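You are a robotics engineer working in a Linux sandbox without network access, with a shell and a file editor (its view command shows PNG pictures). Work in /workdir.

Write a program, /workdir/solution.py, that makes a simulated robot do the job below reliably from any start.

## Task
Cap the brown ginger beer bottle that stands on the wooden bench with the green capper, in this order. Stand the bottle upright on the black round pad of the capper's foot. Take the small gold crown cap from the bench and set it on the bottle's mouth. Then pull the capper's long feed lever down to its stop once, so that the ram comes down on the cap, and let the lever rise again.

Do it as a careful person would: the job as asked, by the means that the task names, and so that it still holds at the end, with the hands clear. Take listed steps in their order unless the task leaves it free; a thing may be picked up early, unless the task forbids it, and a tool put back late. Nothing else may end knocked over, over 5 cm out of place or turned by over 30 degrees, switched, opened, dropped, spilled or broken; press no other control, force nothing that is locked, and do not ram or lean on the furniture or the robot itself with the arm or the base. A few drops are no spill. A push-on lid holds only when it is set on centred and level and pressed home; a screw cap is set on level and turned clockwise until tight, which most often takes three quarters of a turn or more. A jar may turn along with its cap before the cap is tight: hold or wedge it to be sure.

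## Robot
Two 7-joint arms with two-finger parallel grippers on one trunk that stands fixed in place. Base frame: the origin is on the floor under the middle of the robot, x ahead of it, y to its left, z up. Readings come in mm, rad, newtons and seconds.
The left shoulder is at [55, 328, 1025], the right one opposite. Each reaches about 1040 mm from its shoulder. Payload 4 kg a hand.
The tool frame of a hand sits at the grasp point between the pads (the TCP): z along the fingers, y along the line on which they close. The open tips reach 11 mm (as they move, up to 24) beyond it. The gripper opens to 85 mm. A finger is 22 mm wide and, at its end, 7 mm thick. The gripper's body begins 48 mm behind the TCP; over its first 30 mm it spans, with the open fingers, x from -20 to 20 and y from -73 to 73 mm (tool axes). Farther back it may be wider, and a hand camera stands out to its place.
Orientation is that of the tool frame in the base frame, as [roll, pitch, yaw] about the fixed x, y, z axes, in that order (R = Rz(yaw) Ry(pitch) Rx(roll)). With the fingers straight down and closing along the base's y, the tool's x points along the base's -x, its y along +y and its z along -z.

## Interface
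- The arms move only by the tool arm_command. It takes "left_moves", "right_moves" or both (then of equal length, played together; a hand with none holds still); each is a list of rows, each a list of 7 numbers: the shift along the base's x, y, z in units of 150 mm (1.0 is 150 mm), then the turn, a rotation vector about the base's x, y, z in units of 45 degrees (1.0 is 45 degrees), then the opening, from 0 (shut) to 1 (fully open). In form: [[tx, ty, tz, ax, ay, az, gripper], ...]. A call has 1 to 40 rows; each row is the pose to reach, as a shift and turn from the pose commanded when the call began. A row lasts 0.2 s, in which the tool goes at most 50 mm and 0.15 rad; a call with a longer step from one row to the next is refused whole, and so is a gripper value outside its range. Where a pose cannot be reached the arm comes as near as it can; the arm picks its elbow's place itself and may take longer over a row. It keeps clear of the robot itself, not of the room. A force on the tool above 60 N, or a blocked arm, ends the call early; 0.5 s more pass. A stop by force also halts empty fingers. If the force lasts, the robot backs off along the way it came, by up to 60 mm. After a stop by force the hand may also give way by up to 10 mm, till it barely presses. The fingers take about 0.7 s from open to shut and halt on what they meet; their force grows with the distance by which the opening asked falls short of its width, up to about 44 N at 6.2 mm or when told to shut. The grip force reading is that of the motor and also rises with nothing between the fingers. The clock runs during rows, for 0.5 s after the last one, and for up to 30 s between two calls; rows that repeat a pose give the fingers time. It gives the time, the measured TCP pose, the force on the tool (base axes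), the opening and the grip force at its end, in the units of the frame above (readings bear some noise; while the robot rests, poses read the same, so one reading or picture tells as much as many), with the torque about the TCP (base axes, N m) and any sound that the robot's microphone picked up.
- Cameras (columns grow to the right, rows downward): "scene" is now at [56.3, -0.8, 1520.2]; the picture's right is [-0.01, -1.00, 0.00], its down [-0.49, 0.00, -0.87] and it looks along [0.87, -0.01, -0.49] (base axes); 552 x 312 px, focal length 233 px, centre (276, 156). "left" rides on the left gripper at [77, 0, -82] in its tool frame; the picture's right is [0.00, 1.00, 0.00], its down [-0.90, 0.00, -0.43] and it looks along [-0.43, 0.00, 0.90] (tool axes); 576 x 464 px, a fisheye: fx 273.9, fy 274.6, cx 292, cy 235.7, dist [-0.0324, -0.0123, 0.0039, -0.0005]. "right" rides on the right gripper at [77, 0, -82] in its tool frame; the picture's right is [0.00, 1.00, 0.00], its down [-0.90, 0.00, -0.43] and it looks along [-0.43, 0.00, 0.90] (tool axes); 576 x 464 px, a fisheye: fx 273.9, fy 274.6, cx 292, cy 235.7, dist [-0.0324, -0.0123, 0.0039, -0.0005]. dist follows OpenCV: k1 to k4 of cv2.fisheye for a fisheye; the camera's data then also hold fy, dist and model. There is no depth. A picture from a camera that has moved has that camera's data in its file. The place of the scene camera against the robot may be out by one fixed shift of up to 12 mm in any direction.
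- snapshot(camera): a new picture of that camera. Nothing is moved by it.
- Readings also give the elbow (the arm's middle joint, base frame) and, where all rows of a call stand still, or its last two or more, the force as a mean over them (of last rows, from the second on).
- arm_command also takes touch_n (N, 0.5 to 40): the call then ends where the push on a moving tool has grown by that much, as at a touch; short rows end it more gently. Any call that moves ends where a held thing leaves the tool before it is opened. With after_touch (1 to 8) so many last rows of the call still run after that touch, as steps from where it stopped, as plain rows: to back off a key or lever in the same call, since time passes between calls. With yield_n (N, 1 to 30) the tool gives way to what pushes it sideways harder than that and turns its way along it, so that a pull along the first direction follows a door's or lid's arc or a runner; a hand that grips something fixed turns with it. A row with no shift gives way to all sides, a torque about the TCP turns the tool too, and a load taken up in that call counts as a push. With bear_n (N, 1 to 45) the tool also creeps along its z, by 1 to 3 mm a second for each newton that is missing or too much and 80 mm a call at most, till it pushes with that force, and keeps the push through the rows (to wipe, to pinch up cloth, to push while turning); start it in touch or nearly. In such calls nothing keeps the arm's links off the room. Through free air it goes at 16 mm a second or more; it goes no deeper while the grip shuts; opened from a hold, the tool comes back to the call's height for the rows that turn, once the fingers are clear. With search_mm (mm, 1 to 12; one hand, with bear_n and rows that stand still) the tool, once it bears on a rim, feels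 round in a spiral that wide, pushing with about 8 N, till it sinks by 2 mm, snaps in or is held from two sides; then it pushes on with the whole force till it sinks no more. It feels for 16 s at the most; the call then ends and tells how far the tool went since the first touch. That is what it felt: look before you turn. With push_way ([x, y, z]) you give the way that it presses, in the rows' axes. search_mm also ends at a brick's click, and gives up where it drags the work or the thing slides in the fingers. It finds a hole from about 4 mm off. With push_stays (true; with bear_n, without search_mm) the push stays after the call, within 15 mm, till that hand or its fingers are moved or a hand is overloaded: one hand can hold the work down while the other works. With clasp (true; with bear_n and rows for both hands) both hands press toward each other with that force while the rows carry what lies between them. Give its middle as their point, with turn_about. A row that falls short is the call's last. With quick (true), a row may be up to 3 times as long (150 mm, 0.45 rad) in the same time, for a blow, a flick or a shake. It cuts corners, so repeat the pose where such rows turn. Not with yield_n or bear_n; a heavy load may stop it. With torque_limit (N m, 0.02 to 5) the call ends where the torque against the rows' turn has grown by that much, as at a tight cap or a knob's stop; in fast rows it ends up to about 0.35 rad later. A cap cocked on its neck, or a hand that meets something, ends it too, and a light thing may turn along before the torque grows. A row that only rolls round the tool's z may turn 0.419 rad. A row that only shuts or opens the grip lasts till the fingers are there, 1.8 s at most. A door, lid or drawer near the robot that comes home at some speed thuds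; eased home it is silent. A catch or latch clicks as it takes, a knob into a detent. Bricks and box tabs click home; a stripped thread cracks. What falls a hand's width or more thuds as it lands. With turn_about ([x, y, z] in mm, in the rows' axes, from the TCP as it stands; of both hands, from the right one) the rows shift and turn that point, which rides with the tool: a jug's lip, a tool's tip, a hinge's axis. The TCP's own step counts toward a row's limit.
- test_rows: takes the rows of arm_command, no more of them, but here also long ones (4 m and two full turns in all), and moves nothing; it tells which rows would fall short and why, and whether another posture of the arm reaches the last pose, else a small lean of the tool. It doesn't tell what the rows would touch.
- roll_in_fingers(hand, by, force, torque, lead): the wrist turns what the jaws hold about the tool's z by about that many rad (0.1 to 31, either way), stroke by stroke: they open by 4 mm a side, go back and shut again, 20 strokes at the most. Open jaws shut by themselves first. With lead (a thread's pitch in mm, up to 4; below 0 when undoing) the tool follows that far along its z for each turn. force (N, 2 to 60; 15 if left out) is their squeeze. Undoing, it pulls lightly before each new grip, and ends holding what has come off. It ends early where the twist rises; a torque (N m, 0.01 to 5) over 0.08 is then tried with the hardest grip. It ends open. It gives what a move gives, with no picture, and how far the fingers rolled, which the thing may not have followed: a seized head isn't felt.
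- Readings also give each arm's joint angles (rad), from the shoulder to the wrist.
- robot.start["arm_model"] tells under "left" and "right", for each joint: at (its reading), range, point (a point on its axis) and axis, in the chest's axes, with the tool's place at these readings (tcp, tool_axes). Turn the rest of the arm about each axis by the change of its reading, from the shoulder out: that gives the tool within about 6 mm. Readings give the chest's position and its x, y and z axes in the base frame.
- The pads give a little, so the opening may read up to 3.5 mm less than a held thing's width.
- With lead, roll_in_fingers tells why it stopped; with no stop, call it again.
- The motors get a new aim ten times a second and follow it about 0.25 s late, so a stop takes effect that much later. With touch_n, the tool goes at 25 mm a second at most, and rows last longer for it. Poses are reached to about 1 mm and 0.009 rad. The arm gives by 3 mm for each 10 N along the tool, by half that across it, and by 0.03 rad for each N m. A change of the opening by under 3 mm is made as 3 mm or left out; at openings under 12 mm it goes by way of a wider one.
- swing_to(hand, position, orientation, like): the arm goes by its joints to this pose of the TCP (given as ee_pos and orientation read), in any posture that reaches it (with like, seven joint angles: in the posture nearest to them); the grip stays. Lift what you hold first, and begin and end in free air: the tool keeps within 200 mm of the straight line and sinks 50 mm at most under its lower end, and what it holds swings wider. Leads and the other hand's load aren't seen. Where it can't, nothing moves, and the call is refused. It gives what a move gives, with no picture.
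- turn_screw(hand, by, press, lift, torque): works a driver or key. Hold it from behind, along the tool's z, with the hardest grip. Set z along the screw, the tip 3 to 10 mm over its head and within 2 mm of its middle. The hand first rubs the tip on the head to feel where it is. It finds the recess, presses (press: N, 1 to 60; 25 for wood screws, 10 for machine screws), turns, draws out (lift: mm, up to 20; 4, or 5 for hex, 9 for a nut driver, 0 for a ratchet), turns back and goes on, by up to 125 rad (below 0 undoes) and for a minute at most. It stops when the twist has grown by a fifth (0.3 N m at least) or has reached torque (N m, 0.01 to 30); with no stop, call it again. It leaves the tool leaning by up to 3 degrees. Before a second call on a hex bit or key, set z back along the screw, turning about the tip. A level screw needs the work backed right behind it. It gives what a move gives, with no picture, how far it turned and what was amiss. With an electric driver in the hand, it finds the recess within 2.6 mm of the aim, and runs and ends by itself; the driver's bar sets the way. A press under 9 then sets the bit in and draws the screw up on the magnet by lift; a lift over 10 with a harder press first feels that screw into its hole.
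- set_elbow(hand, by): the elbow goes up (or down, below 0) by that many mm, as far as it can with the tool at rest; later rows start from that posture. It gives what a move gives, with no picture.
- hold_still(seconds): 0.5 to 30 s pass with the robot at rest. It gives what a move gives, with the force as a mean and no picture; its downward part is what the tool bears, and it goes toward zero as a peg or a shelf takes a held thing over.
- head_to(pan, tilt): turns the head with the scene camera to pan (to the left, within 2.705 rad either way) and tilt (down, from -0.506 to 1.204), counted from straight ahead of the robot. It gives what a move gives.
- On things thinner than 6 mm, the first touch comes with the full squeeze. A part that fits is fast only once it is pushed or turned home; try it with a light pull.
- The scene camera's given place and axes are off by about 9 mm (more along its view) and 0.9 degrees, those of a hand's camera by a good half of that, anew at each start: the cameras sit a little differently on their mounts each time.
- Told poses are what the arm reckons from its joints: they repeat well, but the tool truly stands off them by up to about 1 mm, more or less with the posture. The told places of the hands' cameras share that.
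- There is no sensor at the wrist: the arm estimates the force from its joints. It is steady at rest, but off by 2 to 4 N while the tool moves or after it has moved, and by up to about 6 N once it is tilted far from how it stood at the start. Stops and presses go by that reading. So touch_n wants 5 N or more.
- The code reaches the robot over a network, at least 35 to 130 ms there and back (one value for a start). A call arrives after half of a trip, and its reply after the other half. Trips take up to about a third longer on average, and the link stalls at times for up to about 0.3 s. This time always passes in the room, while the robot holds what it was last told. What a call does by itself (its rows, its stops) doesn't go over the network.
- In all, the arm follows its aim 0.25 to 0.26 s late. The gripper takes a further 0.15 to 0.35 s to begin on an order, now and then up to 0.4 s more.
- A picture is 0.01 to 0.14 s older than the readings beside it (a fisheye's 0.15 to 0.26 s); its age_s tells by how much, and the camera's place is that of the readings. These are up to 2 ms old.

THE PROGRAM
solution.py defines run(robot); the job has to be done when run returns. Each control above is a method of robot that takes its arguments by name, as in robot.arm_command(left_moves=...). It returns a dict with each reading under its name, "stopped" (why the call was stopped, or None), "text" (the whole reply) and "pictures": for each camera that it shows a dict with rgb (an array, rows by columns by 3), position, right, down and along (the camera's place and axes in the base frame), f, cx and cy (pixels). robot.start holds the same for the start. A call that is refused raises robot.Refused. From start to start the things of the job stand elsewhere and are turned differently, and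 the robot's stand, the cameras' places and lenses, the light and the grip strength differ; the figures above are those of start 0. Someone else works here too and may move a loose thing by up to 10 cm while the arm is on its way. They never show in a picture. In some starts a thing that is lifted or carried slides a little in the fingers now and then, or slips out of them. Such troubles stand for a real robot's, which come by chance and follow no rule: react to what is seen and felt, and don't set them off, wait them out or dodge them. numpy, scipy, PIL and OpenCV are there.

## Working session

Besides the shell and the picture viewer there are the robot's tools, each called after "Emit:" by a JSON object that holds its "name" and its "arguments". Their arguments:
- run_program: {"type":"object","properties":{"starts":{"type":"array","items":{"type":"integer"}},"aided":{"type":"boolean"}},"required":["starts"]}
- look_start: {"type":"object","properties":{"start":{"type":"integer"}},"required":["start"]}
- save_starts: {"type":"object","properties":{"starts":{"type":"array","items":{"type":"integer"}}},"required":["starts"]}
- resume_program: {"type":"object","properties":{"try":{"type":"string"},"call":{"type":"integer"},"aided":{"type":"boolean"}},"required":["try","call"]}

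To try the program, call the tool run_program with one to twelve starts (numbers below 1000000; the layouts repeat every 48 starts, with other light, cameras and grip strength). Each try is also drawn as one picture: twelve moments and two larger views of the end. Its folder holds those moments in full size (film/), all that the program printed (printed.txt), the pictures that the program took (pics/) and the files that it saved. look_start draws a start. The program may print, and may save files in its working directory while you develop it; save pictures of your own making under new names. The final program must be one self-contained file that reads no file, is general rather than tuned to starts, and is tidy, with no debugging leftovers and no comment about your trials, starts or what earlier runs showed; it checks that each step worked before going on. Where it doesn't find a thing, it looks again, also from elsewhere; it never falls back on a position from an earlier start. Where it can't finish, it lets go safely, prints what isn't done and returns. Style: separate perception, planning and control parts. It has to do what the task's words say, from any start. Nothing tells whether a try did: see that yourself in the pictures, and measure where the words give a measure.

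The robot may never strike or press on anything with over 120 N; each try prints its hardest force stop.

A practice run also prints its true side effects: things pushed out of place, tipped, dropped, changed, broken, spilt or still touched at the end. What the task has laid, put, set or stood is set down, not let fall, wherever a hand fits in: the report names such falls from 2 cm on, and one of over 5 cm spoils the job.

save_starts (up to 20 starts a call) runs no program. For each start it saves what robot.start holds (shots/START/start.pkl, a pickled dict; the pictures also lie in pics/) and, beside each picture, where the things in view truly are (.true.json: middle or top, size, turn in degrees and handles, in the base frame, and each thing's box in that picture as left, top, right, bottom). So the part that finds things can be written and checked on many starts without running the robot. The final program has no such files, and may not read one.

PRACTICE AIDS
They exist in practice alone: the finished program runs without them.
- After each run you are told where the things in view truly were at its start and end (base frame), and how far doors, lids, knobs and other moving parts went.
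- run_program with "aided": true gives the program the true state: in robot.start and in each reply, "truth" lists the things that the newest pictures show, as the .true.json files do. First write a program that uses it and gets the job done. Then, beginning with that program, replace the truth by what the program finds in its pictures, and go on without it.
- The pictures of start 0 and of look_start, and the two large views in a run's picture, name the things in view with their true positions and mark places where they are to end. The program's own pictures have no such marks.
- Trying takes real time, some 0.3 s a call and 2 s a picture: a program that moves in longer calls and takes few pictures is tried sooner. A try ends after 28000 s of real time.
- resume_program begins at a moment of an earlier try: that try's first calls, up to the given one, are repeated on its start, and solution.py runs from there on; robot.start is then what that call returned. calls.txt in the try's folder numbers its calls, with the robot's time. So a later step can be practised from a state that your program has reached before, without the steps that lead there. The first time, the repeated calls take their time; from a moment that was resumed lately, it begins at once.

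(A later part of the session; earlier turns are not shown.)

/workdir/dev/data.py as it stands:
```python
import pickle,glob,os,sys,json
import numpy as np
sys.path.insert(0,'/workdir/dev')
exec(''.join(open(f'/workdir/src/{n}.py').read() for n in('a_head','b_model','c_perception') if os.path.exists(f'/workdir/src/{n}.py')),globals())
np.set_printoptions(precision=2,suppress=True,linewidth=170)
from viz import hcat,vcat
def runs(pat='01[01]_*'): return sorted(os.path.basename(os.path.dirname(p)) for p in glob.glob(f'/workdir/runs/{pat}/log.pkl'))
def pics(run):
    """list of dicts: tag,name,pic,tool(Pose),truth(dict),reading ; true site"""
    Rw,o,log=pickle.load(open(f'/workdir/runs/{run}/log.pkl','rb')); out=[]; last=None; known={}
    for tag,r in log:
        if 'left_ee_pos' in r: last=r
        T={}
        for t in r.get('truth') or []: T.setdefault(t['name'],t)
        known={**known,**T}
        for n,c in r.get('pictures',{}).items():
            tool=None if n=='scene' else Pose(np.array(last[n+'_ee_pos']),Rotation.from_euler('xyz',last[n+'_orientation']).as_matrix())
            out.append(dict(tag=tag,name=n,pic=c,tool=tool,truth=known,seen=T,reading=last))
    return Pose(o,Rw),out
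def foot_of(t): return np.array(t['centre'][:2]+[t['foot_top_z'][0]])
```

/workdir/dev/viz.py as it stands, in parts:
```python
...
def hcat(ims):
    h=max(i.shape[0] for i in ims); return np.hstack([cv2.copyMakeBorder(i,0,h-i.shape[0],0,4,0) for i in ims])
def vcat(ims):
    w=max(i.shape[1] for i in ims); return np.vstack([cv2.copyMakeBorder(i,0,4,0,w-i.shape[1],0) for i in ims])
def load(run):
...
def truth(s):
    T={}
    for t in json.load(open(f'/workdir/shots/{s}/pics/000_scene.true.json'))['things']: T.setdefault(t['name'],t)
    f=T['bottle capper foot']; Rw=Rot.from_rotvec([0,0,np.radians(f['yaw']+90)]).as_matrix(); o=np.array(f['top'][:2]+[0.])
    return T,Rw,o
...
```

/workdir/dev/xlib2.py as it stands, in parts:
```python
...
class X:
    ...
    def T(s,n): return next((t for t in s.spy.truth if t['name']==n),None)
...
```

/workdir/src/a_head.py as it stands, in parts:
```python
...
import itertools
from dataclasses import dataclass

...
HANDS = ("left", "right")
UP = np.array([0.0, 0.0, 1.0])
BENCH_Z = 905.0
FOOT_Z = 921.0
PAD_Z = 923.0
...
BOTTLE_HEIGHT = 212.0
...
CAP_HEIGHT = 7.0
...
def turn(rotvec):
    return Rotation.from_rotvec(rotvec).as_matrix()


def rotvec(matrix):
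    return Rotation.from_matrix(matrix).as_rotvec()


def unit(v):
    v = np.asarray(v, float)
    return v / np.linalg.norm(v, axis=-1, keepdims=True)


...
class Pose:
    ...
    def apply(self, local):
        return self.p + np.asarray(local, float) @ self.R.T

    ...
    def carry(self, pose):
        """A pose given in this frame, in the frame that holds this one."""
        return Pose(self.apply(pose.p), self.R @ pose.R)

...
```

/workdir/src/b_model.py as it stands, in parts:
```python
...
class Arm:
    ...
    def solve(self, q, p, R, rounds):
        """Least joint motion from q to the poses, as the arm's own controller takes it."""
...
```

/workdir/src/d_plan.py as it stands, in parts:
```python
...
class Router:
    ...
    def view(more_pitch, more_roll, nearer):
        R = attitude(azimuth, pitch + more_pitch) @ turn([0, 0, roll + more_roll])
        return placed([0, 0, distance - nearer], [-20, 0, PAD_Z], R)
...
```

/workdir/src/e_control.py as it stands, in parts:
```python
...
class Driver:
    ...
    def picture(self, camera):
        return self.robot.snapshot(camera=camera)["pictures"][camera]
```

View /workdir/pics/a.png

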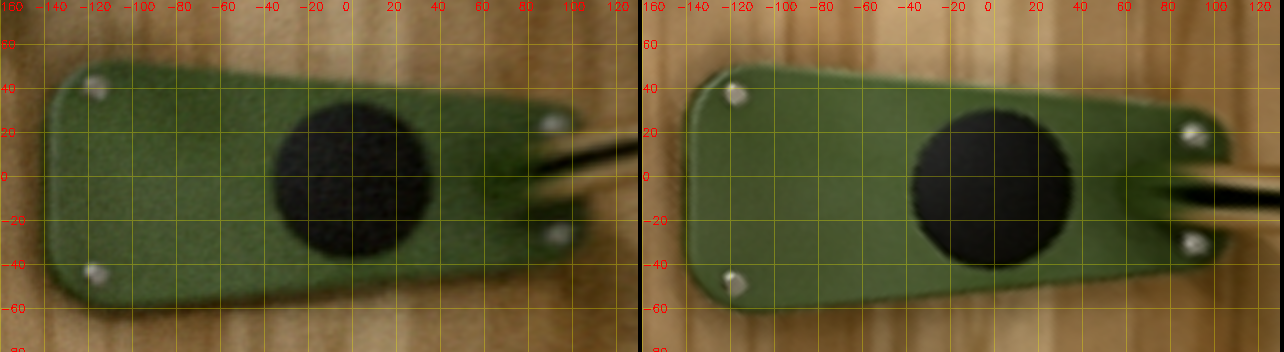

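```bash
cd /workdir; cat > src/c_perception.py <<'E'
# ======================================================================== perception

def soft(x, width):
    return 0.5 + 0.5 * np.tanh(x / width)


class View:
    """A picture and its camera. mount holds the camera's shift, turn and zoom against what is told."""

    def __init__(self, picture, mount=None, tool=None):
        self.rgb = np.asarray(picture["rgb"], np.float32)
        self.told = Pose(np.array(picture["position"], float),
                         unit([picture["right"], picture["down"], picture["along"]]).T)
        self.focal = np.array([picture["f"], picture.get("fy", picture["f"])], float)
        self.centre = np.array([picture["cx"], picture["cy"]], float) - 0.5
        self.lens = picture.get("dist")
        self.mount, self.tool = np.zeros(7) if mount is None else mount, tool

    def camera(self, mount=None):
        mount = self.mount if mount is None else mount
        return self.told.carry(Pose(mount[:3], turn(mount[3:6])))

    def project(self, points, mount=None):
        """Pixels (column, row) of points in the base frame; far outside for what lies behind."""
        local = self.camera(mount).local(points)
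        across, depth = local[..., :2], local[..., 2:]
        if self.lens is None:
            flat = across / np.maximum(depth, 1e-3)
        else:
            off_axis = np.linalg.norm(across, axis=-1, keepdims=True) + 1e-9
            angle = np.minimum(np.arctan2(off_axis, depth), 1.5)
            flat = across / off_axis * angle * (1 + angle ** 2 * np.polyval(self.lens[::-1], angle ** 2))
        return self.centre + (1 + (self.mount if mount is None else mount)[6]) * self.focal * flat

    def shows(self, pixels, border=2):
        inside = ((pixels > border) & (pixels < np.array(self.rgb.shape[1::-1]) - 1 - border)).all(-1)
        if self.lens is not None:
            inside &= np.linalg.norm(pixels - self.centre, axis=-1) < 282 - border
        return inside

    def read(self, image, pixels):
        return ndimage.map_coordinates(image, [pixels[..., 1], pixels[..., 0]], order=1, mode="nearest")

    def look_up(self, image, points):
        """The image's values where the points fall, and zero where they are out of the picture."""
        pixels = self.project(points)
        return self.read(image, pixels) * self.shows(pixels)

    @cached_property
    def logs(self):
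        return np.log(cv2.GaussianBlur(self.rgb, (0, 0), 0.7) + 12).transpose(2, 0, 1)

    @cached_property
    def green(self):
        r, g, b = self.logs
        return soft(g - r - 0.02, 0.07) * soft(g - b - 0.25, 0.1) * soft(1.25 - g + b, 0.15) * soft(4.95 - g, 0.2)

    @cached_property
    def blue(self):
        r, g, b = self.logs
        return soft(b - r - 0.4, 0.2) * soft(g - r - 0.15, 0.15)

    @cached_property
    def gold(self):
        r, g, b = self.logs
        return soft(g - b - 1.0, 0.25) * soft(0.42 - r + g, 0.08) * soft(r - g - 0.02, 0.08) * soft(g - 3.8, 0.25)

    @cached_property
    def brown(self):
        r, g, b = self.logs
        return soft(r - g - 0.27, 0.1) * soft(4.15 - g, 0.25)


def landmarks():
    """Groups of points (site frame) by which the capper is told: colour, weight, height, places."""
    def grid(xs, ys):
        return np.array(list(itertools.product(xs, ys)), float)
    sides = np.vstack([grid([-110, -60, 0, 60], [-85, 85]), grid([-170, 140], [-30, 30])])
    return [("green", 2.0, FOOT_Z, np.vstack([grid([-115, -85, -55], [-30, 0, 30]), grid([55, 85], [-22, 22])])),
            ("green", -0.5, FOOT_Z, grid([-14, 14], [-14, 14])),
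            ("green", -1.0, FOOT_Z, sides),
            ("green", 1.0, 1275.0, grid([-5, 20, 50, 75], [0])),
            ("green", -0.5, 1275.0, grid([-90, 160], [0])),
            ("blue", 0.3, 912.0, grid([-95, -40, 15], [305, 515])),
            ("blue", 0.3, 1000.0, grid([-40], [305, 515])),
            ("blue", 0.3, 1140.0, grid([-40], [305, 515])),
            ("blue", 0.6, 1277.0, grid([-40], [310, 350, 470, 510]))]


def site_at(x, y, yaw):
    return Pose(np.array([x, y, 0.0]), turn([0, 0, yaw]))


def find_capper(views):
    """The likeliest site frame, its score, and the score of the best rival."""
    cell, rim = 12.0, 50
    xs, ys = np.arange(-400, 1300, cell), np.arange(-1200, 1200, cell)
    plane = np.stack(np.meshgrid(xs, ys, [0.0], indexing="ij"), -1)[:, :, 0]
    yaws = np.radians(np.arange(-180, 180, 3))
    scores = np.zeros((len(yaws), len(xs), len(ys)), np.float32)
    for colour, weight, z, places in landmarks():
        layer = sum(view.look_up(getattr(view, colour), plane + z * UP) for view in views)
        layer = np.pad(weight / len(places) * ndimage.gaussian_filter(layer, 0.7), rim)
        for score, yaw in zip(scores, yaws):
            for i, j in np.round(places @ turn([0, 0, yaw])[:2, :2].T / cell).astype(int) + rim:
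                score += layer[i:i + len(xs), j:j + len(ys)]
    k, i, j = np.unravel_index(np.argmax(scores), scores.shape)
    best = scores[k, i, j]
    alike = np.abs((yaws - yaws[k] + np.pi) % (2 * np.pi) - np.pi) < 0.3
    scores[alike, max(i - 6, 0):i + 7, max(j - 6, 0):j + 7] = 0
    shifts = np.arange(-21, 22, 3.0)
    tries = np.array(list(itertools.product(xs[i] + shifts, ys[j] + shifts, yaws[k] + shifts / 200)))
    axes, fine = turn(tries[:, 2:] * UP), np.zeros(len(tries))
    for colour, weight, z, places in landmarks():
        points = places @ axes[:, :, :2].transpose(0, 2, 1) + (tries * [1, 1, 0] + z * UP)[:, None]
        fine += weight * sum(view.look_up(getattr(view, colour), points).mean(1) for view in views)
    return site_at(*np.average(tries, 0, np.exp(25 * (fine / fine.max() - 1)))), best, scores.max()


E
sed -i 's/^from dataclasses import dataclass/from dataclasses import dataclass\nfrom functools import cached_property/' src/a_head.py
cat > dev/t_site.py <<'E'
from data import *
import viz,time
for s in map(int,sys.argv[1:]):
    d=pickle.load(open(f'/workdir/shots/{s}/start.pkl','rb')); T,Rw,o=viz.truth(s); t=time.time()
    site,a,b=find_capper([View(p) for p in d['pictures'].values()])
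    e=Rw.T@(site.p-o); print(s,f'{e[0]:.0f},{e[1]:.0f},{np.degrees(rotvec(Rw.T@site.R)[2]):.1f} {a:.1f}/{b:.1f}',end=' | ')
print(round(time.time()-t,1))
E
cd dev; export OMP_NUM_THREADS=1 OPENBLAS_NUM_THREADS=1; (python3 t_site.py $(seq 0 17) > /tmp/f1.txt 2>&1 &  python3 t_site.py $(seq 18 35) > /tmp/f2.txt 2>&1; wait); cat /tmp/f1.txt /tmp/f2.txt
```

```text
0 -3,0,-3.1 5.9/4.7 | 1 -3,5,-0.6 6.2/4.2 | 2 -15,-8,-2.3 5.3/4.2 | 3 2,2,-2.3 6.1/4.8 | 4 -13,-3,-2.9 5.5/4.5 | 5 -5,3,-2.1 6.6/5.4 | 6 -0,-6,-1.8 4.9/3.9 | 7 -1,8,1.3 5.8/4.6 | 8 -10,4,-1.9 6.5/5.4 | 9 -12,2,-3.0 6.3/4.9 | 10 3,-0,0.6 6.2/4.3 | 11 -13,-4,-2.0 2.8/2.2 | 12 5,-1,0.9 6.6/4.3 | 13 -6,6,-1.1 6.3/5.0 | 14 -5,-3,-0.8 6.0/5.0 | 15 -10,3,-5.3 5.5/4.2 | 16 -21,-7,-2.1 6.6/5.3 | 17 -13,-7,-1.9 5.4/4.2 | 0.2
18 -5,6,-0.9 4.8/3.5 | 19 -14,-3,-1.8 4.9/4.2 | 20 -3,7,2.8 5.3/4.0 | 21 -6,9,1.5 5.1/3.6 | 22 4,14,0.5 6.0/4.2 | 23 -9,9,-2.4 6.0/4.8 | 24 7,3,-2.6 6.4/5.2 | 25 -2,-4,-1.6 6.4/5.2 | 26 -16,-4,-2.3 4.8/3.6 | 27 -2,-9,1.2 4.9/3.8 | 28 13,-2,-2.7 5.7/4.6 | 29 -1,4,-3.5 6.0/4.7 | 30 1,3,-2.0 5.8/4.8 | 31 4,6,-2.6 6.1/5.0 | 32 4,8,-3.8 5.3/4.3 | 33 -5,-1,-2.4 6.3/4.7 | 34 0,-1,-2.9 6.6/5.2 | 35 4,-6,-3.4 5.6/4.4 | 0.2
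```

```bash
cd /workdir; cat >> src/c_perception.py <<'E'
class Solid:
    """A profile (radius, height; from the bottom up) swept round an axis, or round a convex core.

    blend weighs red, green and blue so that the solid comes out brighter than what lies around it.
    """

    def __init__(self, profile, blend, core=((0.0, 0.0),), spacing=4.0, lowest=-1.0):
        self.profile, self.blend, self.lowest = np.array(profile, float), np.array(blend, np.float32), lowest
        self.spacing, core, radius = spacing, np.array(core, float), self.profile[:, 0].max()
        angles = np.linspace(0, 2 * np.pi, max(24, int(2 * np.pi * radius / spacing)), endpoint=False)
        outward = np.column_stack([np.cos(angles), np.sin(angles)])
        rings = [np.hstack([core[np.argmax(outward @ core.T, axis=1)], outward])]
        for a, b in zip(core, np.roll(core, -1, 0)) if len(core) > 1 else ():
            along = np.linspace(a, b, int(np.linalg.norm(b - a) / spacing))[1:-1]
            rings.append(np.hstack([along, np.tile(unit(b - a)[::-1] * [1, -1], (len(along), 1))]))
        self.ring, self.round = np.vstack(rings), len(core) == 1
        rise = np.diff(self.profile, axis=0)
        self.slopes = np.concatenate([[-np.pi / 2], np.arctan2(-rise[:, 0], rise[:, 1]), [np.pi / 2]])

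    def outline(self, eye):
        """Points on the outline as seen from eye, and the surface's normals there (own frame)."""
        parts = []
        for (r, z), low, high in zip(self.profile, self.slopes, self.slopes[1:]):
            outward = self.ring[:, 2:]
            flat = self.ring[:, :2] + r * outward
            slope = np.arctan(-((eye[:2] - flat) * outward).sum(1) / (eye[2] - z + 1e-6))
            keep = (slope >= low) & (slope <= high)
            parts.append(np.column_stack([flat, np.full(len(flat), z), np.cos(slope)[:, None] * outward,
                                          np.sin(slope)])[keep])
        for a, b, slope in zip(self.profile, self.profile[1:], self.slopes[1:]) if self.round else ():
            count = int(np.linalg.norm(b - a) / self.spacing + 0.5)
            r, z = (a + (np.arange(count)[:, None] + 0.5) / max(count, 1) * (b - a)).T
            cosine = (r - np.tan(slope) * (eye[2] - z)) / np.linalg.norm(eye[:2])
            for side in (-1, 1):
                angle = np.arctan2(eye[1], eye[0]) + side * np.arccos(np.clip(cosine, -1, 1))
                outward = np.column_stack([np.cos(angle), np.sin(angle)])
                parts.append(np.column_stack([r[:, None] * outward, z, np.cos(slope) * outward,
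                                              np.full(count, np.sin(slope))])[np.abs(cosine) < 1])
        found = np.vstack(parts)
        found = found[found[:, 2] >= self.lowest]
        return found[:, :3], found[:, 3:]


FOOT = Solid([(30, BENCH_Z), (30, FOOT_Z - 2), (28, FOOT_Z)], (-1, 1, 0),
             core=[(-108, -26), (75, -5), (75, 5), (-108, 26)], spacing=5.0)
PAD = Solid([(35.5, FOOT_Z), (35.5, PAD_Z)], (0, -0.6, 0))
BOTTLE = Solid([(30, 0), (30, 120), (13, 172), (12.6, 208), (12.2, BOTTLE_HEIGHT)], (0.3, -0.5, -0.15), lowest=45.0)
CAP = Solid([(16.3, 0), (16.3, 1), (14, CAP_HEIGHT)], (0, 0.6, -1), spacing=1.5)


@dataclass
class Edges:
    """Points of a solid's outline, and where a picture shows the edges that go with them."""
    points: np.ndarray
    pixels: np.ndarray
    normals: np.ndarray
    weights: np.ndarray


def find_edges(view, solid, pose, reach, mount=None, inside=None):
    """Look across the solid's outline, by up to reach pixels, for the steepest edges."""
    points, normals = solid.outline(pose.local(view.camera(mount).p))
    pixels = view.project(pose.apply(points), mount)
    normals = unit(view.project(pose.apply(points + 0.3 * normals), mount) - pixels + 1e-9)
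    keep = view.shows(pixels, reach + 2)
    points, pixels, normals = points[keep], pixels[keep], normals[keep]
    steps = np.arange(-reach - 4, reach + 4.1, 0.5)
    lines = pixels[:, None] + steps[:, None] * normals[:, None]
    sideways = normals[:, None, ::-1] * [1, -1]
    image = view.rgb @ solid.blend
    profile = np.mean([view.read(image, lines + k * sideways) for k in (-1, 0, 1)], 0)
    fall = -2 * ndimage.gaussian_filter1d(profile, 1.5, order=1, mode="nearest")
    merit = fall if inside is None else fall * view.read(inside, lines - 2.5 * normals[:, None])
    peak = (fall >= np.roll(fall, 1, 1)) & (fall >= np.roll(fall, -1, 1)) & (np.abs(steps) <= reach)
    merit = merit * peak * (1 - 0.4 * (steps / reach) ** 2)
    rows, k = np.arange(len(points)), np.clip(np.argmax(merit, axis=1), 1, len(steps) - 2)
    before, at, after = fall[rows, k - 1], fall[rows, k], fall[rows, k + 1]
    offset = steps[k] + 0.25 * np.clip((before - after) / np.minimum(before - 2 * at + after, -1e-6), -1, 1)
    return Edges(points, pixels + offset[:, None] * normals, normals, np.clip(merit[rows, k] / 2.5 - 0.4, 0, 1))


@dataclass
class Sighting:
    """A solid in a view. place and mount give its pose and the camera's mount for the unknowns."""
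    view: View
    solid: Solid
    place: object
    inside: np.ndarray = None
    mount: object = lambda unknowns: None
    swell: int = -1


def fit(sightings, guess, spread, reaches):
    """The unknowns at which the outlines lie best on the pictures' edges.

    spread tells how far each unknown may stand from its guess; a sighting's swell names the
    unknown by which its edges seem to lie outward (pixels). Also returns, for each sighting,
    the share of its outline that then lies on an edge.
    """
    def misfits(x):
        return [((s.view.project(s.place(x).apply(e.points), s.mount(x)) - e.pixels) * e.normals).sum(1) + x[s.swell]
                for s, e in zip(sightings, edges)]
    guess, spread = np.array(guess, float), np.array(spread, float)
    x = guess.copy()
    for reach in reaches:
        edges = [find_edges(s.view, s.solid, s.place(x), reach, s.mount(x), s.inside) for s in sightings]
        strength = np.concatenate([e.weights for e in edges])
        for scale in np.geomspace(reach, max(0.6, reach / 5), 4):
            off = np.concatenate(misfits(x))
            slopes = np.array([(np.concatenate(misfits(x + 0.01 * step)) - off) / 0.01 for step in np.diag(spread)])
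            weighed = slopes * strength / (1 + (off / scale) ** 2) ** 2 / max(EDGE_DOUBT, scale) ** 2
            x -= spread * np.linalg.solve(weighed @ slopes.T + np.eye(len(x)), weighed @ off + (x - guess) / spread)
    return x, [((np.abs(off) < 1.5) * e.weights).sum() / max(len(off), 12) for off, e in zip(misfits(x), edges)]


EDGE_DOUBT = 1.0
E
cat > dev/t_cal.py <<'E'
from data import *
def draw(view,items,sc=2,box=None):
    im=cv2.resize(view.rgb[:,:,::-1].astype(np.uint8),None,fx=sc,fy=sc,interpolation=cv2.INTER_CUBIC); allp=[]
    for solid,pose,inside in items:
        e=find_edges(view,solid,pose,3,None,inside); px=view.project(pose.apply(e.points)); allp.append(px)
        for p,q,w in zip(px,e.pixels,e.weights):
            if w>0.3: cv2.circle(im,tuple(np.round((q+0.5)*sc-0.5).astype(int).tolist()),1,(0,0,255),-1)
            im[tuple(np.round((p[::-1]+0.5)*sc-0.5).astype(int))]=(255,255,0)
    P=np.vstack(allp)
    if not len(P): return im[:50,:50]
    lo=np.maximum((P.min(0)-10)*sc,0).astype(int); hi=((P.max(0)+10)*sc).astype(int)
    return im[lo[1]:hi[1],lo[0]:hi[0]]
def calib(views,site,reaches=(12,6,3,2.5),zoom=0.003):
    def place(x): return site.carry(site_at(*x[:3]))
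    S=[Sighting(v,s,place,ins,lambda x:x[3:10],k) for v in views for s,ins,k in((FOOT,v.green,10),(PAD,None,11))]
    x,q=fit(S,np.zeros(12),[15,15,0.05,3,3,3,.006,.006,.006,zoom,0.5,0.5],reaches)
    return x,q,place(x)
def hand_views(L,tags,mount=None,name=None):
    return [View(e['pic'],mount,e['tool']) for e in L if e['tag'] in tags and e['name']!='scene' and name in(None,e['name'])]
if __name__=='__main__':
    ims=[]
    for run in runs():
        site,L=pics(run); m=np.zeros(7); V=hand_views(L,('survey',),m)
        if not V: continue
        x,q,P=calib(V,site); m[:]=x[3:10]
        print(run[4:].ljust(8),x[:2],f'{np.degrees(x[2]):.2f}',x[3:6],np.degrees(x[6:9]),f'{100*x[9]:.2f}',x[10:],np.round(q,1))
        if len(ims)<6: ims+=[draw(v,[(FOOT,P,v.green),(PAD,P,None)],3) for v in V]
    cv2.imwrite('/workdir/pics/a.png',vcat([hcat(ims[:3]),hcat(ims[3:6])]))
E
cd dev; time python3 t_cal.py
```

```text
start22  [-1.    0.85] -0.26 [-0.38  5.13 -6.61] [-0.28 -0.1  -0.04] -0.26 [1.73 0.36] [0.8 1.  0.6 1.  0.7 1. ]
start3   [0.01 1.29] 0.68 [-0.07  3.75 -3.09] [-0.15 -0.02 -0.07] -0.12 [1.7  0.22] [0.7 1.  0.6 1.  0.6 1. ]
start48  [-1.92  0.01] -0.05 [-1.36  0.25 -0.85] [-0.45 -0.1  -0.1 ] 0.04 [ 0.19 -0.7 ] [0.7 1.  0.7 1.  0.7 1. ]
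start52  [1.03 1.98] 0.55 [ 1.95 -0.06 -8.39] [-0.05 -0.08 -0.13] -0.32 [0.97 0.31] [0.9 1.  0.7 1.  0.8 1. ]
start54  [-0.37 -1.39] -0.66 [ 2.07  5.54 -6.14] [-0.6   0.    0.03] -0.17 [1.24 0.16] [0.6 1.  0.7 1.  0.6 1. ]
start58  [ 1.56 -0.26] -0.27 [ 0.15 -1.14 -3.08] [-0.24 -0.12 -0.07] -0.08 [1.15 0.54] [0.9 1.  0.9 0.8 0.8 1. ]
start61  [-1.96  0.51] -0.05 [-0.06  1.91  0.96] [ 0.15  0.14 -0.19] 0.05 [ 0.83 -0.31] [0.7 1.  0.7 1.  0.7 1. ]
start64  [1.52 0.88] 0.40 [ 1.12  1.93 -5.64] [-0.08  0.09 -0.01] -0.20 [1.25 0.24] [0.7 1.  0.7 1.  0.6 1. ]
start73  [ 0.17 -0.04] 0.12 [-2.45 -0.02 -5.1 ] [ 0.17 -0.31 -0.12] -0.15 [1.35 0.12] [0.7 1.  0.7 1.  0.7 1. ]
start75  [2.88 1.07] -0.14 [-2.9   2.79 -4.91] [-0.28 -0.46 -0.12] -0.13 [1.72 0.51] [0.8 1.  0.7 1.  0.8 1. ]
start80  [-1.32  0.25] 0.39 [ 0.92 -0.45 -1.65] [ 0.1  -0.14 -0.19] -0.08 [ 0.1  -0.53] [0.6 1.  0.7 1.  0.6 1. ]
real	0m1.774s
user	0m1.800s
sys	0m0.148s
```

View /workdir/pics/a.png

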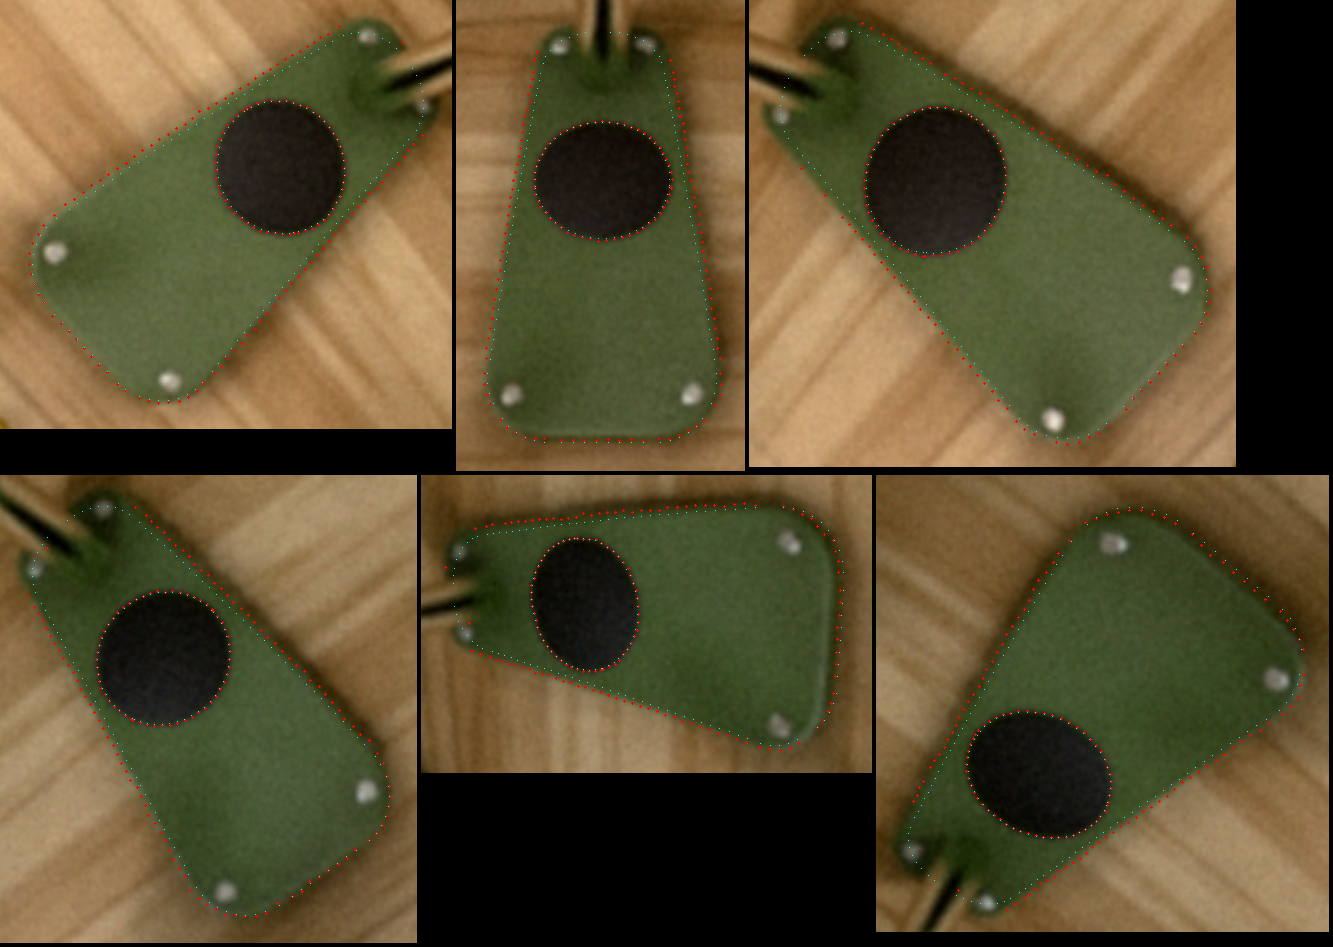

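```bash
cd /workdir/dev; cat > t_geo.py <<'E'
from data import *
from scipy.optimize import least_squares
from t_cal import hand_views
D=[]
for run in runs():
    site,L=pics(run); V=hand_views(L,('survey',))
    if V: D.append((site,V))
def solids(g):
    xf,yf,r,yb,zb,pr=g
    F=Solid([(r,zb),(r,FOOT_Z-2),(r-2,FOOT_Z)],(-1,1,0),core=[(xf,-yf),(75,-yb),(75,yb),(xf,yf)],spacing=5.0); F.ring=F.ring[F.ring[:,0]<68]
    return F,Solid([(pr,FOOT_Z),(pr,PAD_Z)],(0,-.6,0))
g=np.array([-108,26,30,9,905,35.5]); X=np.zeros((len(D),12)); sp=np.array([1.2,1.2,0.003,3,3,3,.006,.006,.006,0.003,0.5,0.5])
for it,reach in enumerate((10,5,3,3,3,3)):
    F,P=solids(g); M=[]
    for (site,V),x in zip(D,X):
        pose=site.carry(site_at(*x[:3])); m=[]
        for v in V:
            for k,(s,ins) in enumerate(((F,v.green),(P,None))):
                e=find_edges(v,s,pose,reach,x[3:10],ins); p=e.points
                if k==0:
                    f=np.clip((p[:,0]-g[0])/(75-g[0]),0,1); core=np.column_stack([np.maximum(p[:,0],g[0]),np.clip(p[:,1],-(g[1]+f*(g[3]-g[1])),g[1]+f*(g[3]-g[1]))]); n=unit(p[:,:2]-core)
                    B=np.zeros((len(p),6,3)); B[:,0,0]=1-f; B[:,1,1]=(1-f)*np.where(np.abs(p[:,1])>g[1]-1e-3,np.sign(p[:,1]),0); B[:,2,:2]=n; B[:,3,1]=f*np.sign(p[:,1]); B[:,4,2]=p[:,2]<912
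                else: B=np.zeros((len(p),6,3)); B[:,5,:2]=unit(p[:,:2])
                m.append((v,k,e,B))
        M.append(m)
    def res(z):
        dg=z[:6]; out=[]
        for (site,V),m,x in zip(D,M,z[6:].reshape(-1,12)):
            pose=site.carry(site_at(*x[:3]))
            for v,k,e,B in m: out.append((((v.project(pose.apply(e.points+dg@B),x[3:10])-e.pixels)*e.normals).sum(1)+x[10+k])*np.sqrt(e.weights))
            out.append(x/sp)
        return np.concatenate(out)
    r=least_squares(res,np.concatenate([np.zeros(6),X.ravel()]),x_scale=np.concatenate([np.ones(6),np.tile(sp,len(D))]),loss='soft_l1',f_scale=1.5,max_nfev=4)
    g=g+r.x[:6]; X=r.x[6:].reshape(-1,12); print(g,np.median(np.abs(r.fun)).round(3))
Y=X.copy(); Y[:,[2,6,7,8]]*=57.3; Y[:,9]*=100; print(Y); print(Y.mean(0)); print(Y.std(0))
E
time python3 t_geo.py
```

```text
[-105.02   26.87   29.22    9.43  906.13   35.25] 0.335
[-103.66   25.69   30.59    7.84  908.54   35.55] 0.175
[-103.7    25.7    30.58    7.83  908.57   35.57] 0.176
[-103.71   25.71   30.58    7.83  908.59   35.57] 0.176
[-103.7    25.71   30.58    7.83  908.58   35.57] 0.176
[-103.71   25.71   30.58    7.83  908.59   35.57] 0.176
[[-1.82  1.   -0.04  1.13  2.99  3.33 -0.16 -0.29 -0.17  0.06  0.12 -0.27]
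 [-0.9   0.85  0.04  0.56  0.51  2.92 -0.29 -0.17  0.24  0.16  0.3  -0.24]
 [-1.52  0.51 -0.04  0.73  4.25 -9.72 -0.32 -0.4  -0.07 -0.2  -0.2  -0.28]
 [-0.18  1.54 -0.03  0.95 -3.27 -0.8  -0.21  0.01 -0.    0.01  0.01 -0.12]
 [-1.61 -0.59 -0.06 -0.01  4.56  1.68 -0.47  0.37 -0.2   0.03 -0.   -0.28]
 [-0.06  0.15  0.01  4.3  -3.83  9.74 -0.07 -0.57 -0.48  0.22 -0.1  -0.14]
 [-1.51  0.59 -0.    0.82  4.9  -1.66  0.37  0.04 -0.31 -0.2  -0.   -0.17]
 [ 0.37  0.64  0.02  2.11 -1.39 -1.05 -0.31 -0.06  0.08  0.02  0.02 -0.15]
 [-0.99  0.46 -0.05 -0.06  1.52 -0.95  0.41 -0.52 -0.42 -0.1   0.15 -0.14]
 [ 1.21  1.24 -0.   -5.41  4.07 10.62  0.42 -0.05 -0.24  0.05  0.07 -0.15]
 [-1.29  0.36 -0.03  0.69  0.77 -6.35  0.06 -0.09 -0.28 -0.18 -0.2  -0.31]]
[-0.75  0.61 -0.02  0.53  1.37  0.7  -0.05 -0.16 -0.17 -0.01  0.02 -0.2 ]
[0.92 0.54 0.03 2.2  2.99 5.76 0.31 0.26 0.21 0.13 0.14 0.07]
real	0m12.025s
user	0m15.627s
sys	0m0.299s
```

```bash
cd /workdir; python3 - <<'E'
p='src/c_perception.py'; s=open(p).read()
a=s.index('FOOT = Solid('); b=s.index('BOTTLE = Solid')
s=s[:a]+'''FOOT = Solid([(30.6, 908.6), (30.6, FOOT_Z - 2), (28.6, FOOT_Z)], (-1, 1, 0),
             core=[(-103.7, -25.7), (75, -7.8), (75, 7.8), (-103.7, 25.7)], spacing=5.0,
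             shown=lambda p: p[:, 0] < 68)
PAD = Solid([(35.4, FOOT_Z), (35.4, PAD_Z)], (0, -0.6, 0))
'''+s[b:]
s=s.replace("spacing=4.0, lowest=-1.0):","spacing=4.0, shown=None):").replace("self.blend, self.lowest = np.array(profile, float), np.array(blend, np.float32), lowest","self.blend, self.shown = np.array(profile, float), np.array(blend, np.float32), shown")
s=s.replace("found = found[found[:, 2] >= self.lowest]","found = found[self.shown(found)] if self.shown else found").replace("lowest=45.0)","shown=lambda p: p[:, 2] > 45)")
open(p,'w').write(s)
p='dev/t_cal.py'; s=open(p).read()
s=s.replace("[15,15,0.05,3,3,3,.006,.006,.006,zoom,0.5,0.5]","[15,15,0.05,3,3,6,.006,.006,.006,zoom,0.3,0.3]")
open(p,'w').write(s)
E
cat > /tmp/m.py <<'E'
import sys; sys.path.insert(0,'/workdir/dev')
from t_cal import *
ims=[];rows=[]
for run in runs():
    site,L=pics(run); m=np.zeros(7); V=hand_views(L,('survey',),m)
    if not V: continue
    x,q,P=calib(V,site); m[:]=x[3:10]; out=[]
    tiles=[]
    for side in (-1,1):
        ys=side*np.arange(34,56,0.2); zs=np.arange(20,-12,-0.2); Y,Z=np.meshgrid(ys,zs)
        im=np.max([np.stack([v.look_up(v.rgb[...,k],v.tool.apply(np.stack([0*Y+11,Y,Z],-1))) for k in(2,1,0)],-1) for v in V],0)
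        g=im.mean(2); 
        pz=np.gradient(ndimage.gaussian_filter1d(g[:,(np.abs(ys)>43.5)&(np.abs(ys)<47)].mean(1),2)); 
        py=np.gradient(ndimage.gaussian_filter1d(g[(zs<6)&(zs>-8)].mean(0),2))
        out+=[abs(ys[20+np.argmax(py[20:60])]),abs(ys[55+np.argmin(py[55:])])]
        im=np.ascontiguousarray(im.astype(np.uint8)); im[:,np.argmin(abs(abs(ys)-42.5))]=(0,255,255); im[np.argmin(abs(zs-11))]=(0,255,255); tiles.append(im[:,::side])
    ims.append(np.hstack(tiles)); print(run[4:].ljust(8),x[:2],x[3:6],np.round(out,1))
cv2.imwrite('/workdir/pics/a.png',vcat([hcat(ims[:6]),hcat(ims[6:])]))
E
python3 /tmp/m.py
```

```text
start22  [-1.8   0.93] [0.48 2.52 3.86] [45.8 51.2 45.  50.4]
start3   [-0.88  1.01] [0.17 0.98 4.06] [42.8 53.2 43.6 47.6]
start48  [-1.56  0.49] [ -0.34   4.1  -10.8 ] [43.8 50.  43.6 48.4]
start52  [-0.32  1.59] [ 0.77 -2.37 -0.69] [45.8 52.4 44.2 49.6]
start54  [-1.6 -0.7] [0.88 4.85 2.61] [43.6 49.4 44.  54.8]
start58  [0.56 0.06] [ 0.5  -2.48  9.81] [43.2 49.  43.8 49.8]
start61  [-1.76  0.62] [ 0.98  3.1  -2.43] [43.8 50.2 45.8 52.6]
start64  [0.59 0.63] [ 1.63 -0.5  -0.63] [42.6 47.6 45.6 51.4]
start73  [-1.16  0.38] [-1.23  0.36 -0.97] [42.4 54.  41.4 46.2]
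start75  [1.18 1.32] [-4.66  2.86 10.74] [43.6 49.8 43.4 54.2]
start80  [-1.29  0.34] [ 0.45  0.59 -7.39] [44.6 50.6 41.2 47.2]
```

View /workdir/pics/a.png

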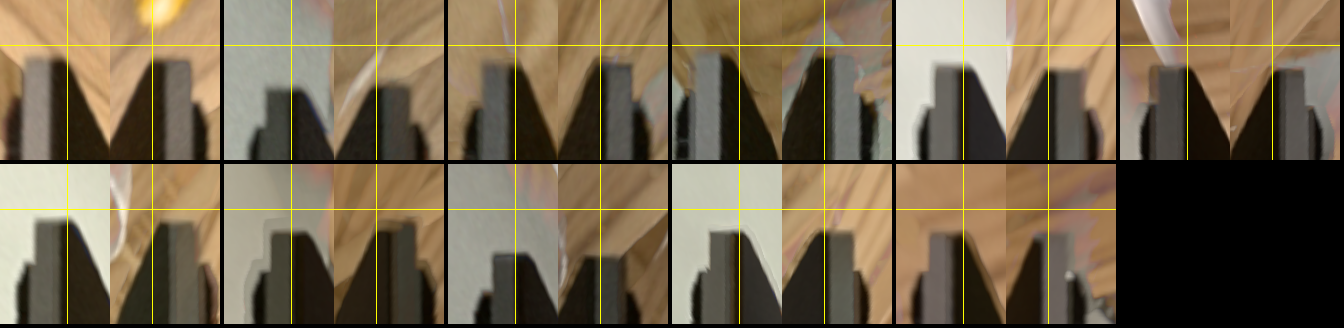

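```bash
cd /workdir; cat > /tmp/m.py <<'E'
import sys; sys.path.insert(0,'/workdir/dev')
from t_cal import *
ims=[]
for run in ('011_start61','010_start22'):
    site,L=pics(run); m=np.zeros(7); V=hand_views(L,('survey',),m)
    x,q,P=calib(V,site); m[:]=x[3:10]; v=V[0]
    im=np.max([u.rgb for u in V],0)[:,:,::-1]; im=(255*(im/255)**0.6).astype(np.uint8); sc=3.3
    im=cv2.resize(im,None,fx=sc,fy=sc,interpolation=cv2.INTER_CUBIC)
    for s in(-1,1):
        pts=[(11,49.5,0),(11,49.5,11),(11,42.5,11),(-11,42.5,11),(-11,42.5,-26),(11,42.5,-26),(11,42.5,11)]
        px=(v.project(v.tool.apply(np.array(pts)*[1,s,1]))+0.5)*sc-0.5
        cv2.polylines(im,[np.round(px).astype(np.int32)],False,(0,255,255),1)
    ims.append(im[int(280*sc):int(420*sc),int(95*sc):int(490*sc)])
cv2.imwrite('/workdir/pics/a.png',vcat(ims))
E
python3 /tmp/m.py
```

```text
(no output)
```

View /workdir/pics/a.png

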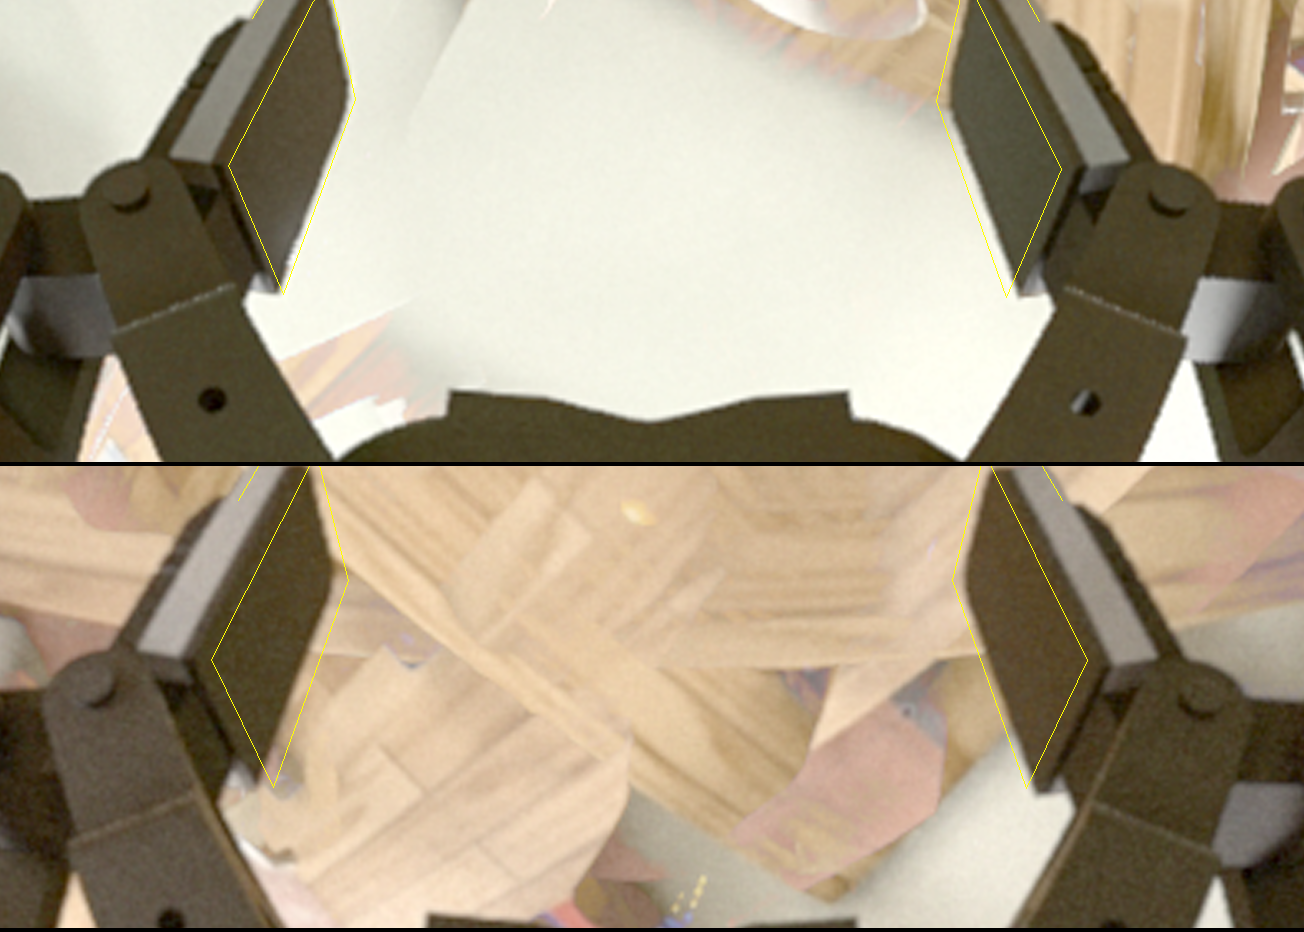

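```bash
cd /workdir; python3 - <<'E'
p='src/c_perception.py'; s=open(p).read()
s=s.replace('''FOOT = Solid(''','''class Lines:
    """Straight pieces of outline (start, end, a way outward), each with its mirror image in y."""

    def __init__(self, lines, blend):
        self.blend = np.array(blend, np.float32)
        rows = [(point * flip, np.subtract(b, a) * flip, np.multiply(out, flip))
                for a, b, out in lines for flip in ([1, 1, 1], [1, -1, 1])
                for point in np.linspace(a, b, int(np.linalg.norm(np.subtract(b, a)) / 1.5) + 2)]
        self.points, self.tangents, self.outward = np.array(rows, float).transpose(1, 0, 2)

    def outline(self, eye):
        normals = unit(np.cross(self.tangents, eye - self.points))
        return self.points, normals * np.sign((normals * self.outward).sum(1, keepdims=True))


FOOT = Solid(''',1)
open(p,'w').write(s)
E
cd dev; cat > t_geo2.py <<'E'
from data import *
from t_cal import hand_views,draw
def fingers(g):
    zt,w,yi,yo,zp=g
    return Lines([((w,yi+1.5,zt),(w,yo-1.5,zt),(0,0,1)),((w-3,yi,zt),(3-w,yi,zt),(0,-1,0)),((-w,yi,zt-4),(-w,yi,zt-33),(0,-1,0)),
      ((w,yo,zt-2),(w,yo,zt-7),(0,1,0)),((15,8.5,zp),(15,13,zp),(0,0,1))],(-.2,-.2,-.1))
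D=[]
for run in runs():
    site,L=pics(run); V=hand_views(L,('survey',))
    if V: D.append((run,site,V))
for s in range(36):
    d=pickle.load(open(f'/workdir/shots/{s}/start.pkl','rb'))
    for h in HANDS: D.append((s,None,[View(d['pictures'][h],None,Pose(np.array(d[h+'_ee_pos']),Rotation.from_euler('xyz',d[h+'_orientation']).as_matrix()))]))
sp=np.array([15,15,0.05,3,3,6,.006,.006,.006,0.003,0.3,0.3,0.3])
def sight(site,V,F):
    S=[Sighting(v,F,lambda x,v=v:v.tool,None,lambda x:x[3:10],12) for v in V]
    if site: S+=[Sighting(v,s,lambda x:site.carry(site_at(*x[:3])),ins,lambda x:x[3:10],k) for v in V for s,ins,k in((FOOT,v.green,10),(PAD,None,11))]
    return S
g=np.array([9,11,43,50,-48.])
for it in range(4):
    F=fingers(g); A=np.zeros((5,5)); b=np.zeros(5); X=[];Q=[]
    for name,site,V in D:
        S=sight(site,V,F); x,q=fit(S,np.zeros(13),sp,(22,14,7,3,2.5)); X.append(x); Q.append(np.mean(q[:len(V)]))
        if Q[-1]<0.5: continue
        E=[find_edges(s.view,s.solid,s.place(x),2.5,s.mount(x),s.inside) for s in S]
        def res(z):
            G=fingers(g+z[:5]); xx=x+z[5:]*sp
            if len(G.points)!=len(F.points): raise SystemExit('count')
            out=[]
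            for s,e in zip(S,E):
                P=e.points
                if s.solid is F: P=G.points[[np.argmin(np.abs(F.points-p).sum(1)) for p in P]]
                out.append(((s.view.project(s.place(xx).apply(P),s.mount(xx))-e.pixels)*e.normals).sum(1)+xx[s.swell])
            return np.concatenate(out+[xx/sp])
        r=res(np.zeros(18)); w=np.concatenate([e.weights for e in E]+[np.ones(13)]); w[:-13]/=(1+(r[:-13]/0.6)**2)**2
        J=np.array([(res(1e-4*d)-r)/1e-4 for d in np.eye(18)]).T; H=J.T@(w[:,None]*J); t=J.T@(w*r)
        K=H[:5,5:]@np.linalg.inv(H[5:,5:]); A+=H[:5,:5]-K@H[5:,:5]; b+=t[:5]-K@t[5:]
    g=g-np.linalg.solve(A,b); print(g,np.sqrt(np.diag(np.linalg.inv(A))),np.percentile(Q,[5,20,50]))
Y=np.array(X); Y[:,[2,6,7,8]]*=57.3; Y[:,9]*=100; print(np.column_stack([Y,Q])[:11]); print(Y[:11].mean(0)); print(Y[11:].mean(0)); print(Y[11:].std(0))
E
time python3 t_geo2.py
```

```text
[  7.1   10.67  42.07  48.96 -49.13] [0.49 0.09 0.19 0.23 0.43] [0.42 0.47 0.56]
[  6.31  10.46  41.58  48.42 -49.58] [0.49 0.09 0.19 0.23 0.44] [0.45 0.5  0.55]
[  5.98  10.35  41.51  48.43 -50.13] [0.49 0.09 0.19 0.23 0.44] [0.42 0.49 0.56]
[  5.53  10.28  41.44  48.4  -50.74] [0.51 0.09 0.2  0.24 0.46] [0.42 0.49 0.56]
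[[-1.87  1.21 -0.11  1.26  6.74  5.12  0.39 -0.35 -0.1  -0.1   0.09 -0.13 -0.12  0.66]
 [-0.75  0.96  0.21 -0.86  0.33  8.99 -0.19  0.07  0.12 -0.34 -0.06 -0.31  0.08  0.57]
 [-1.5   0.56 -0.13 -0.03  5.25 -8.42 -0.17 -0.31 -0.06 -0.26 -0.22 -0.19  0.07  0.55]
 [-0.5   1.55  0.01  2.84  1.32  2.11  0.47 -0.26 -0.01 -0.17 -0.16 -0.11 -0.17  0.45]
 [-1.33 -0.87 -0.68  0.96  5.83  6.21 -0.2   0.08  0.3  -0.32 -0.21 -0.25  0.14  0.56]
 [ 0.58  0.17 -0.14 -0.12 -1.68  9.47  0.17 -0.04 -0.28  0.14  0.06  0.02  0.21  0.42]
 [-1.43  0.41 -0.26 -0.41  6.86 -1.15  0.64  0.13 -0.06 -0.18  0.   -0.09 -0.06  0.41]
 [ 0.73  0.47 -0.24  0.22  1.19  0.07  0.07  0.15  0.31 -0.   -0.02 -0.07 -0.05  0.48]
 [-1.07  0.32 -0.14 -1.28 -2.09  2.26  0.04 -0.41 -0.11 -0.26 -0.16 -0.18 -0.05  0.55]
 [ 1.21  1.28 -0.05 -4.36  4.35  9.7   0.43 -0.2  -0.25  0.13  0.13 -0.01  0.04  0.5 ]
 [-1.3   0.18 -0.19  2.67 -0.2  -5.62 -0.07 -0.38 -0.21 -0.26 -0.25 -0.23  0.02  0.45]]
[-0.66  0.57 -0.16  0.08  2.54  2.61  0.14 -0.14 -0.03 -0.15 -0.07 -0.14  0.01]
[ 0.    0.    0.    0.82 -0.31 -1.    0.    0.02 -0.03 -0.01  0.    0.    0.01]
[0.   0.   0.   2.94 2.82 5.64 0.06 0.11 0.11 0.02 0.   0.   0.08]
real	0m20.817s
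user	0m20.630s
sys	0m0.384s
```

```bash
cd /workdir/dev; cat > /tmp/m.py <<'E'
import sys; sys.path.insert(0,'/workdir/dev')
src=open('/workdir/dev/t_geo2.py').read(); exec(src[:src.index('g=np.array')])
F=fingers([7.1,10.67,42.07,48.96,-49.13]); ims=[]
for name,site,V in (D[0],D[4]):
    x,q=fit(sight(None,V,F),np.zeros(13),sp,(22,14,7,3,2.5)); print(x[3:10],q)
    v=V[0]; v.mount=x[3:10]; ims.append(draw(v,[(F,v.tool,None)],4))
    e=find_edges(v,F,v.tool,2.5); print((((v.project(v.tool.apply(e.points))-e.pixels)*e.normals).sum(1)).round(1)[::2]); print(e.weights.round(1)[::2])
cv2.imwrite('/workdir/pics/a.png',hcat(ims))
E
python3 /tmp/m.py
```

```text
[ 0.95  4.99  5.1  -0.   -0.    0.   -0.  ] [np.float64(0.6170212765957447), np.float64(0.7346324910752315), np.float64(0.512232608385289)]
[ 5.8 -1.   5.8  2.1  0.9  0.7  0.5  0.6  0.3  0.6 -1.7 -1.5 -1.3 -1.5 -1.4 -1.7  0.8  0.7  0.5  0.7  0.8  0.6  0.8  0.5  0.8  0.7  0.9 -0.2 -0.3
 -0.2 -0.1 -0.1 -0.  -0.3  0.1  0.1  0.3  5.9  5.8  6.2  1.1  5.7  1.9  0.1 -0.6  6.2  5.7]
[0. 0. 0. 1. 1. 1. 1. 1. 1. 1. 1. 1. 1. 1. 1. 1. 1. 1. 1. 1. 1. 1. 1. 1. 1. 1. 1. 1. 1. 1. 1. 1. 1. 1. 1. 1. 1. 0. 0. 0. 1. 0. 0. 1. 1. 0. 0.]
[ 1.05  4.59  6.14 -0.01  0.    0.01 -0.  ] [np.float64(0.4273301324641451), np.float64(0.6702127659574468), np.float64(0.5565764097457236)]
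[-0.6 -0.7 -1.8 -2.6  5.8  1.  -0.4  2.3  1.   0.4 -0.5  1.  -1.8  1.9  2.   5.7 -1.7 -1.9 -2.  -1.8 -2.  -2.   2.4  0.  -2.1 -2.6 -1.6  1.2  1.
  1.   1.3  1.2  1.1  1.2  1.4  1.1 -1.5  1.9  2.4 -0.4  0.2 -0.6 -1.6  0.2  0.5 -0.1 -0. ]
[1.  1.  1.  1.  0.  0.  0.  0.  0.  0.  0.  0.  0.  0.  0.  0.  1.  1.  1.  0.9 1.  1.  0.  0.  1.  1.  0.  1.  1.  1.  1.  1.  1.  1.  1.  1.  1.
 1.  0.9 1.  1.  1.  1.  1.  1.  1.  1. ]
```

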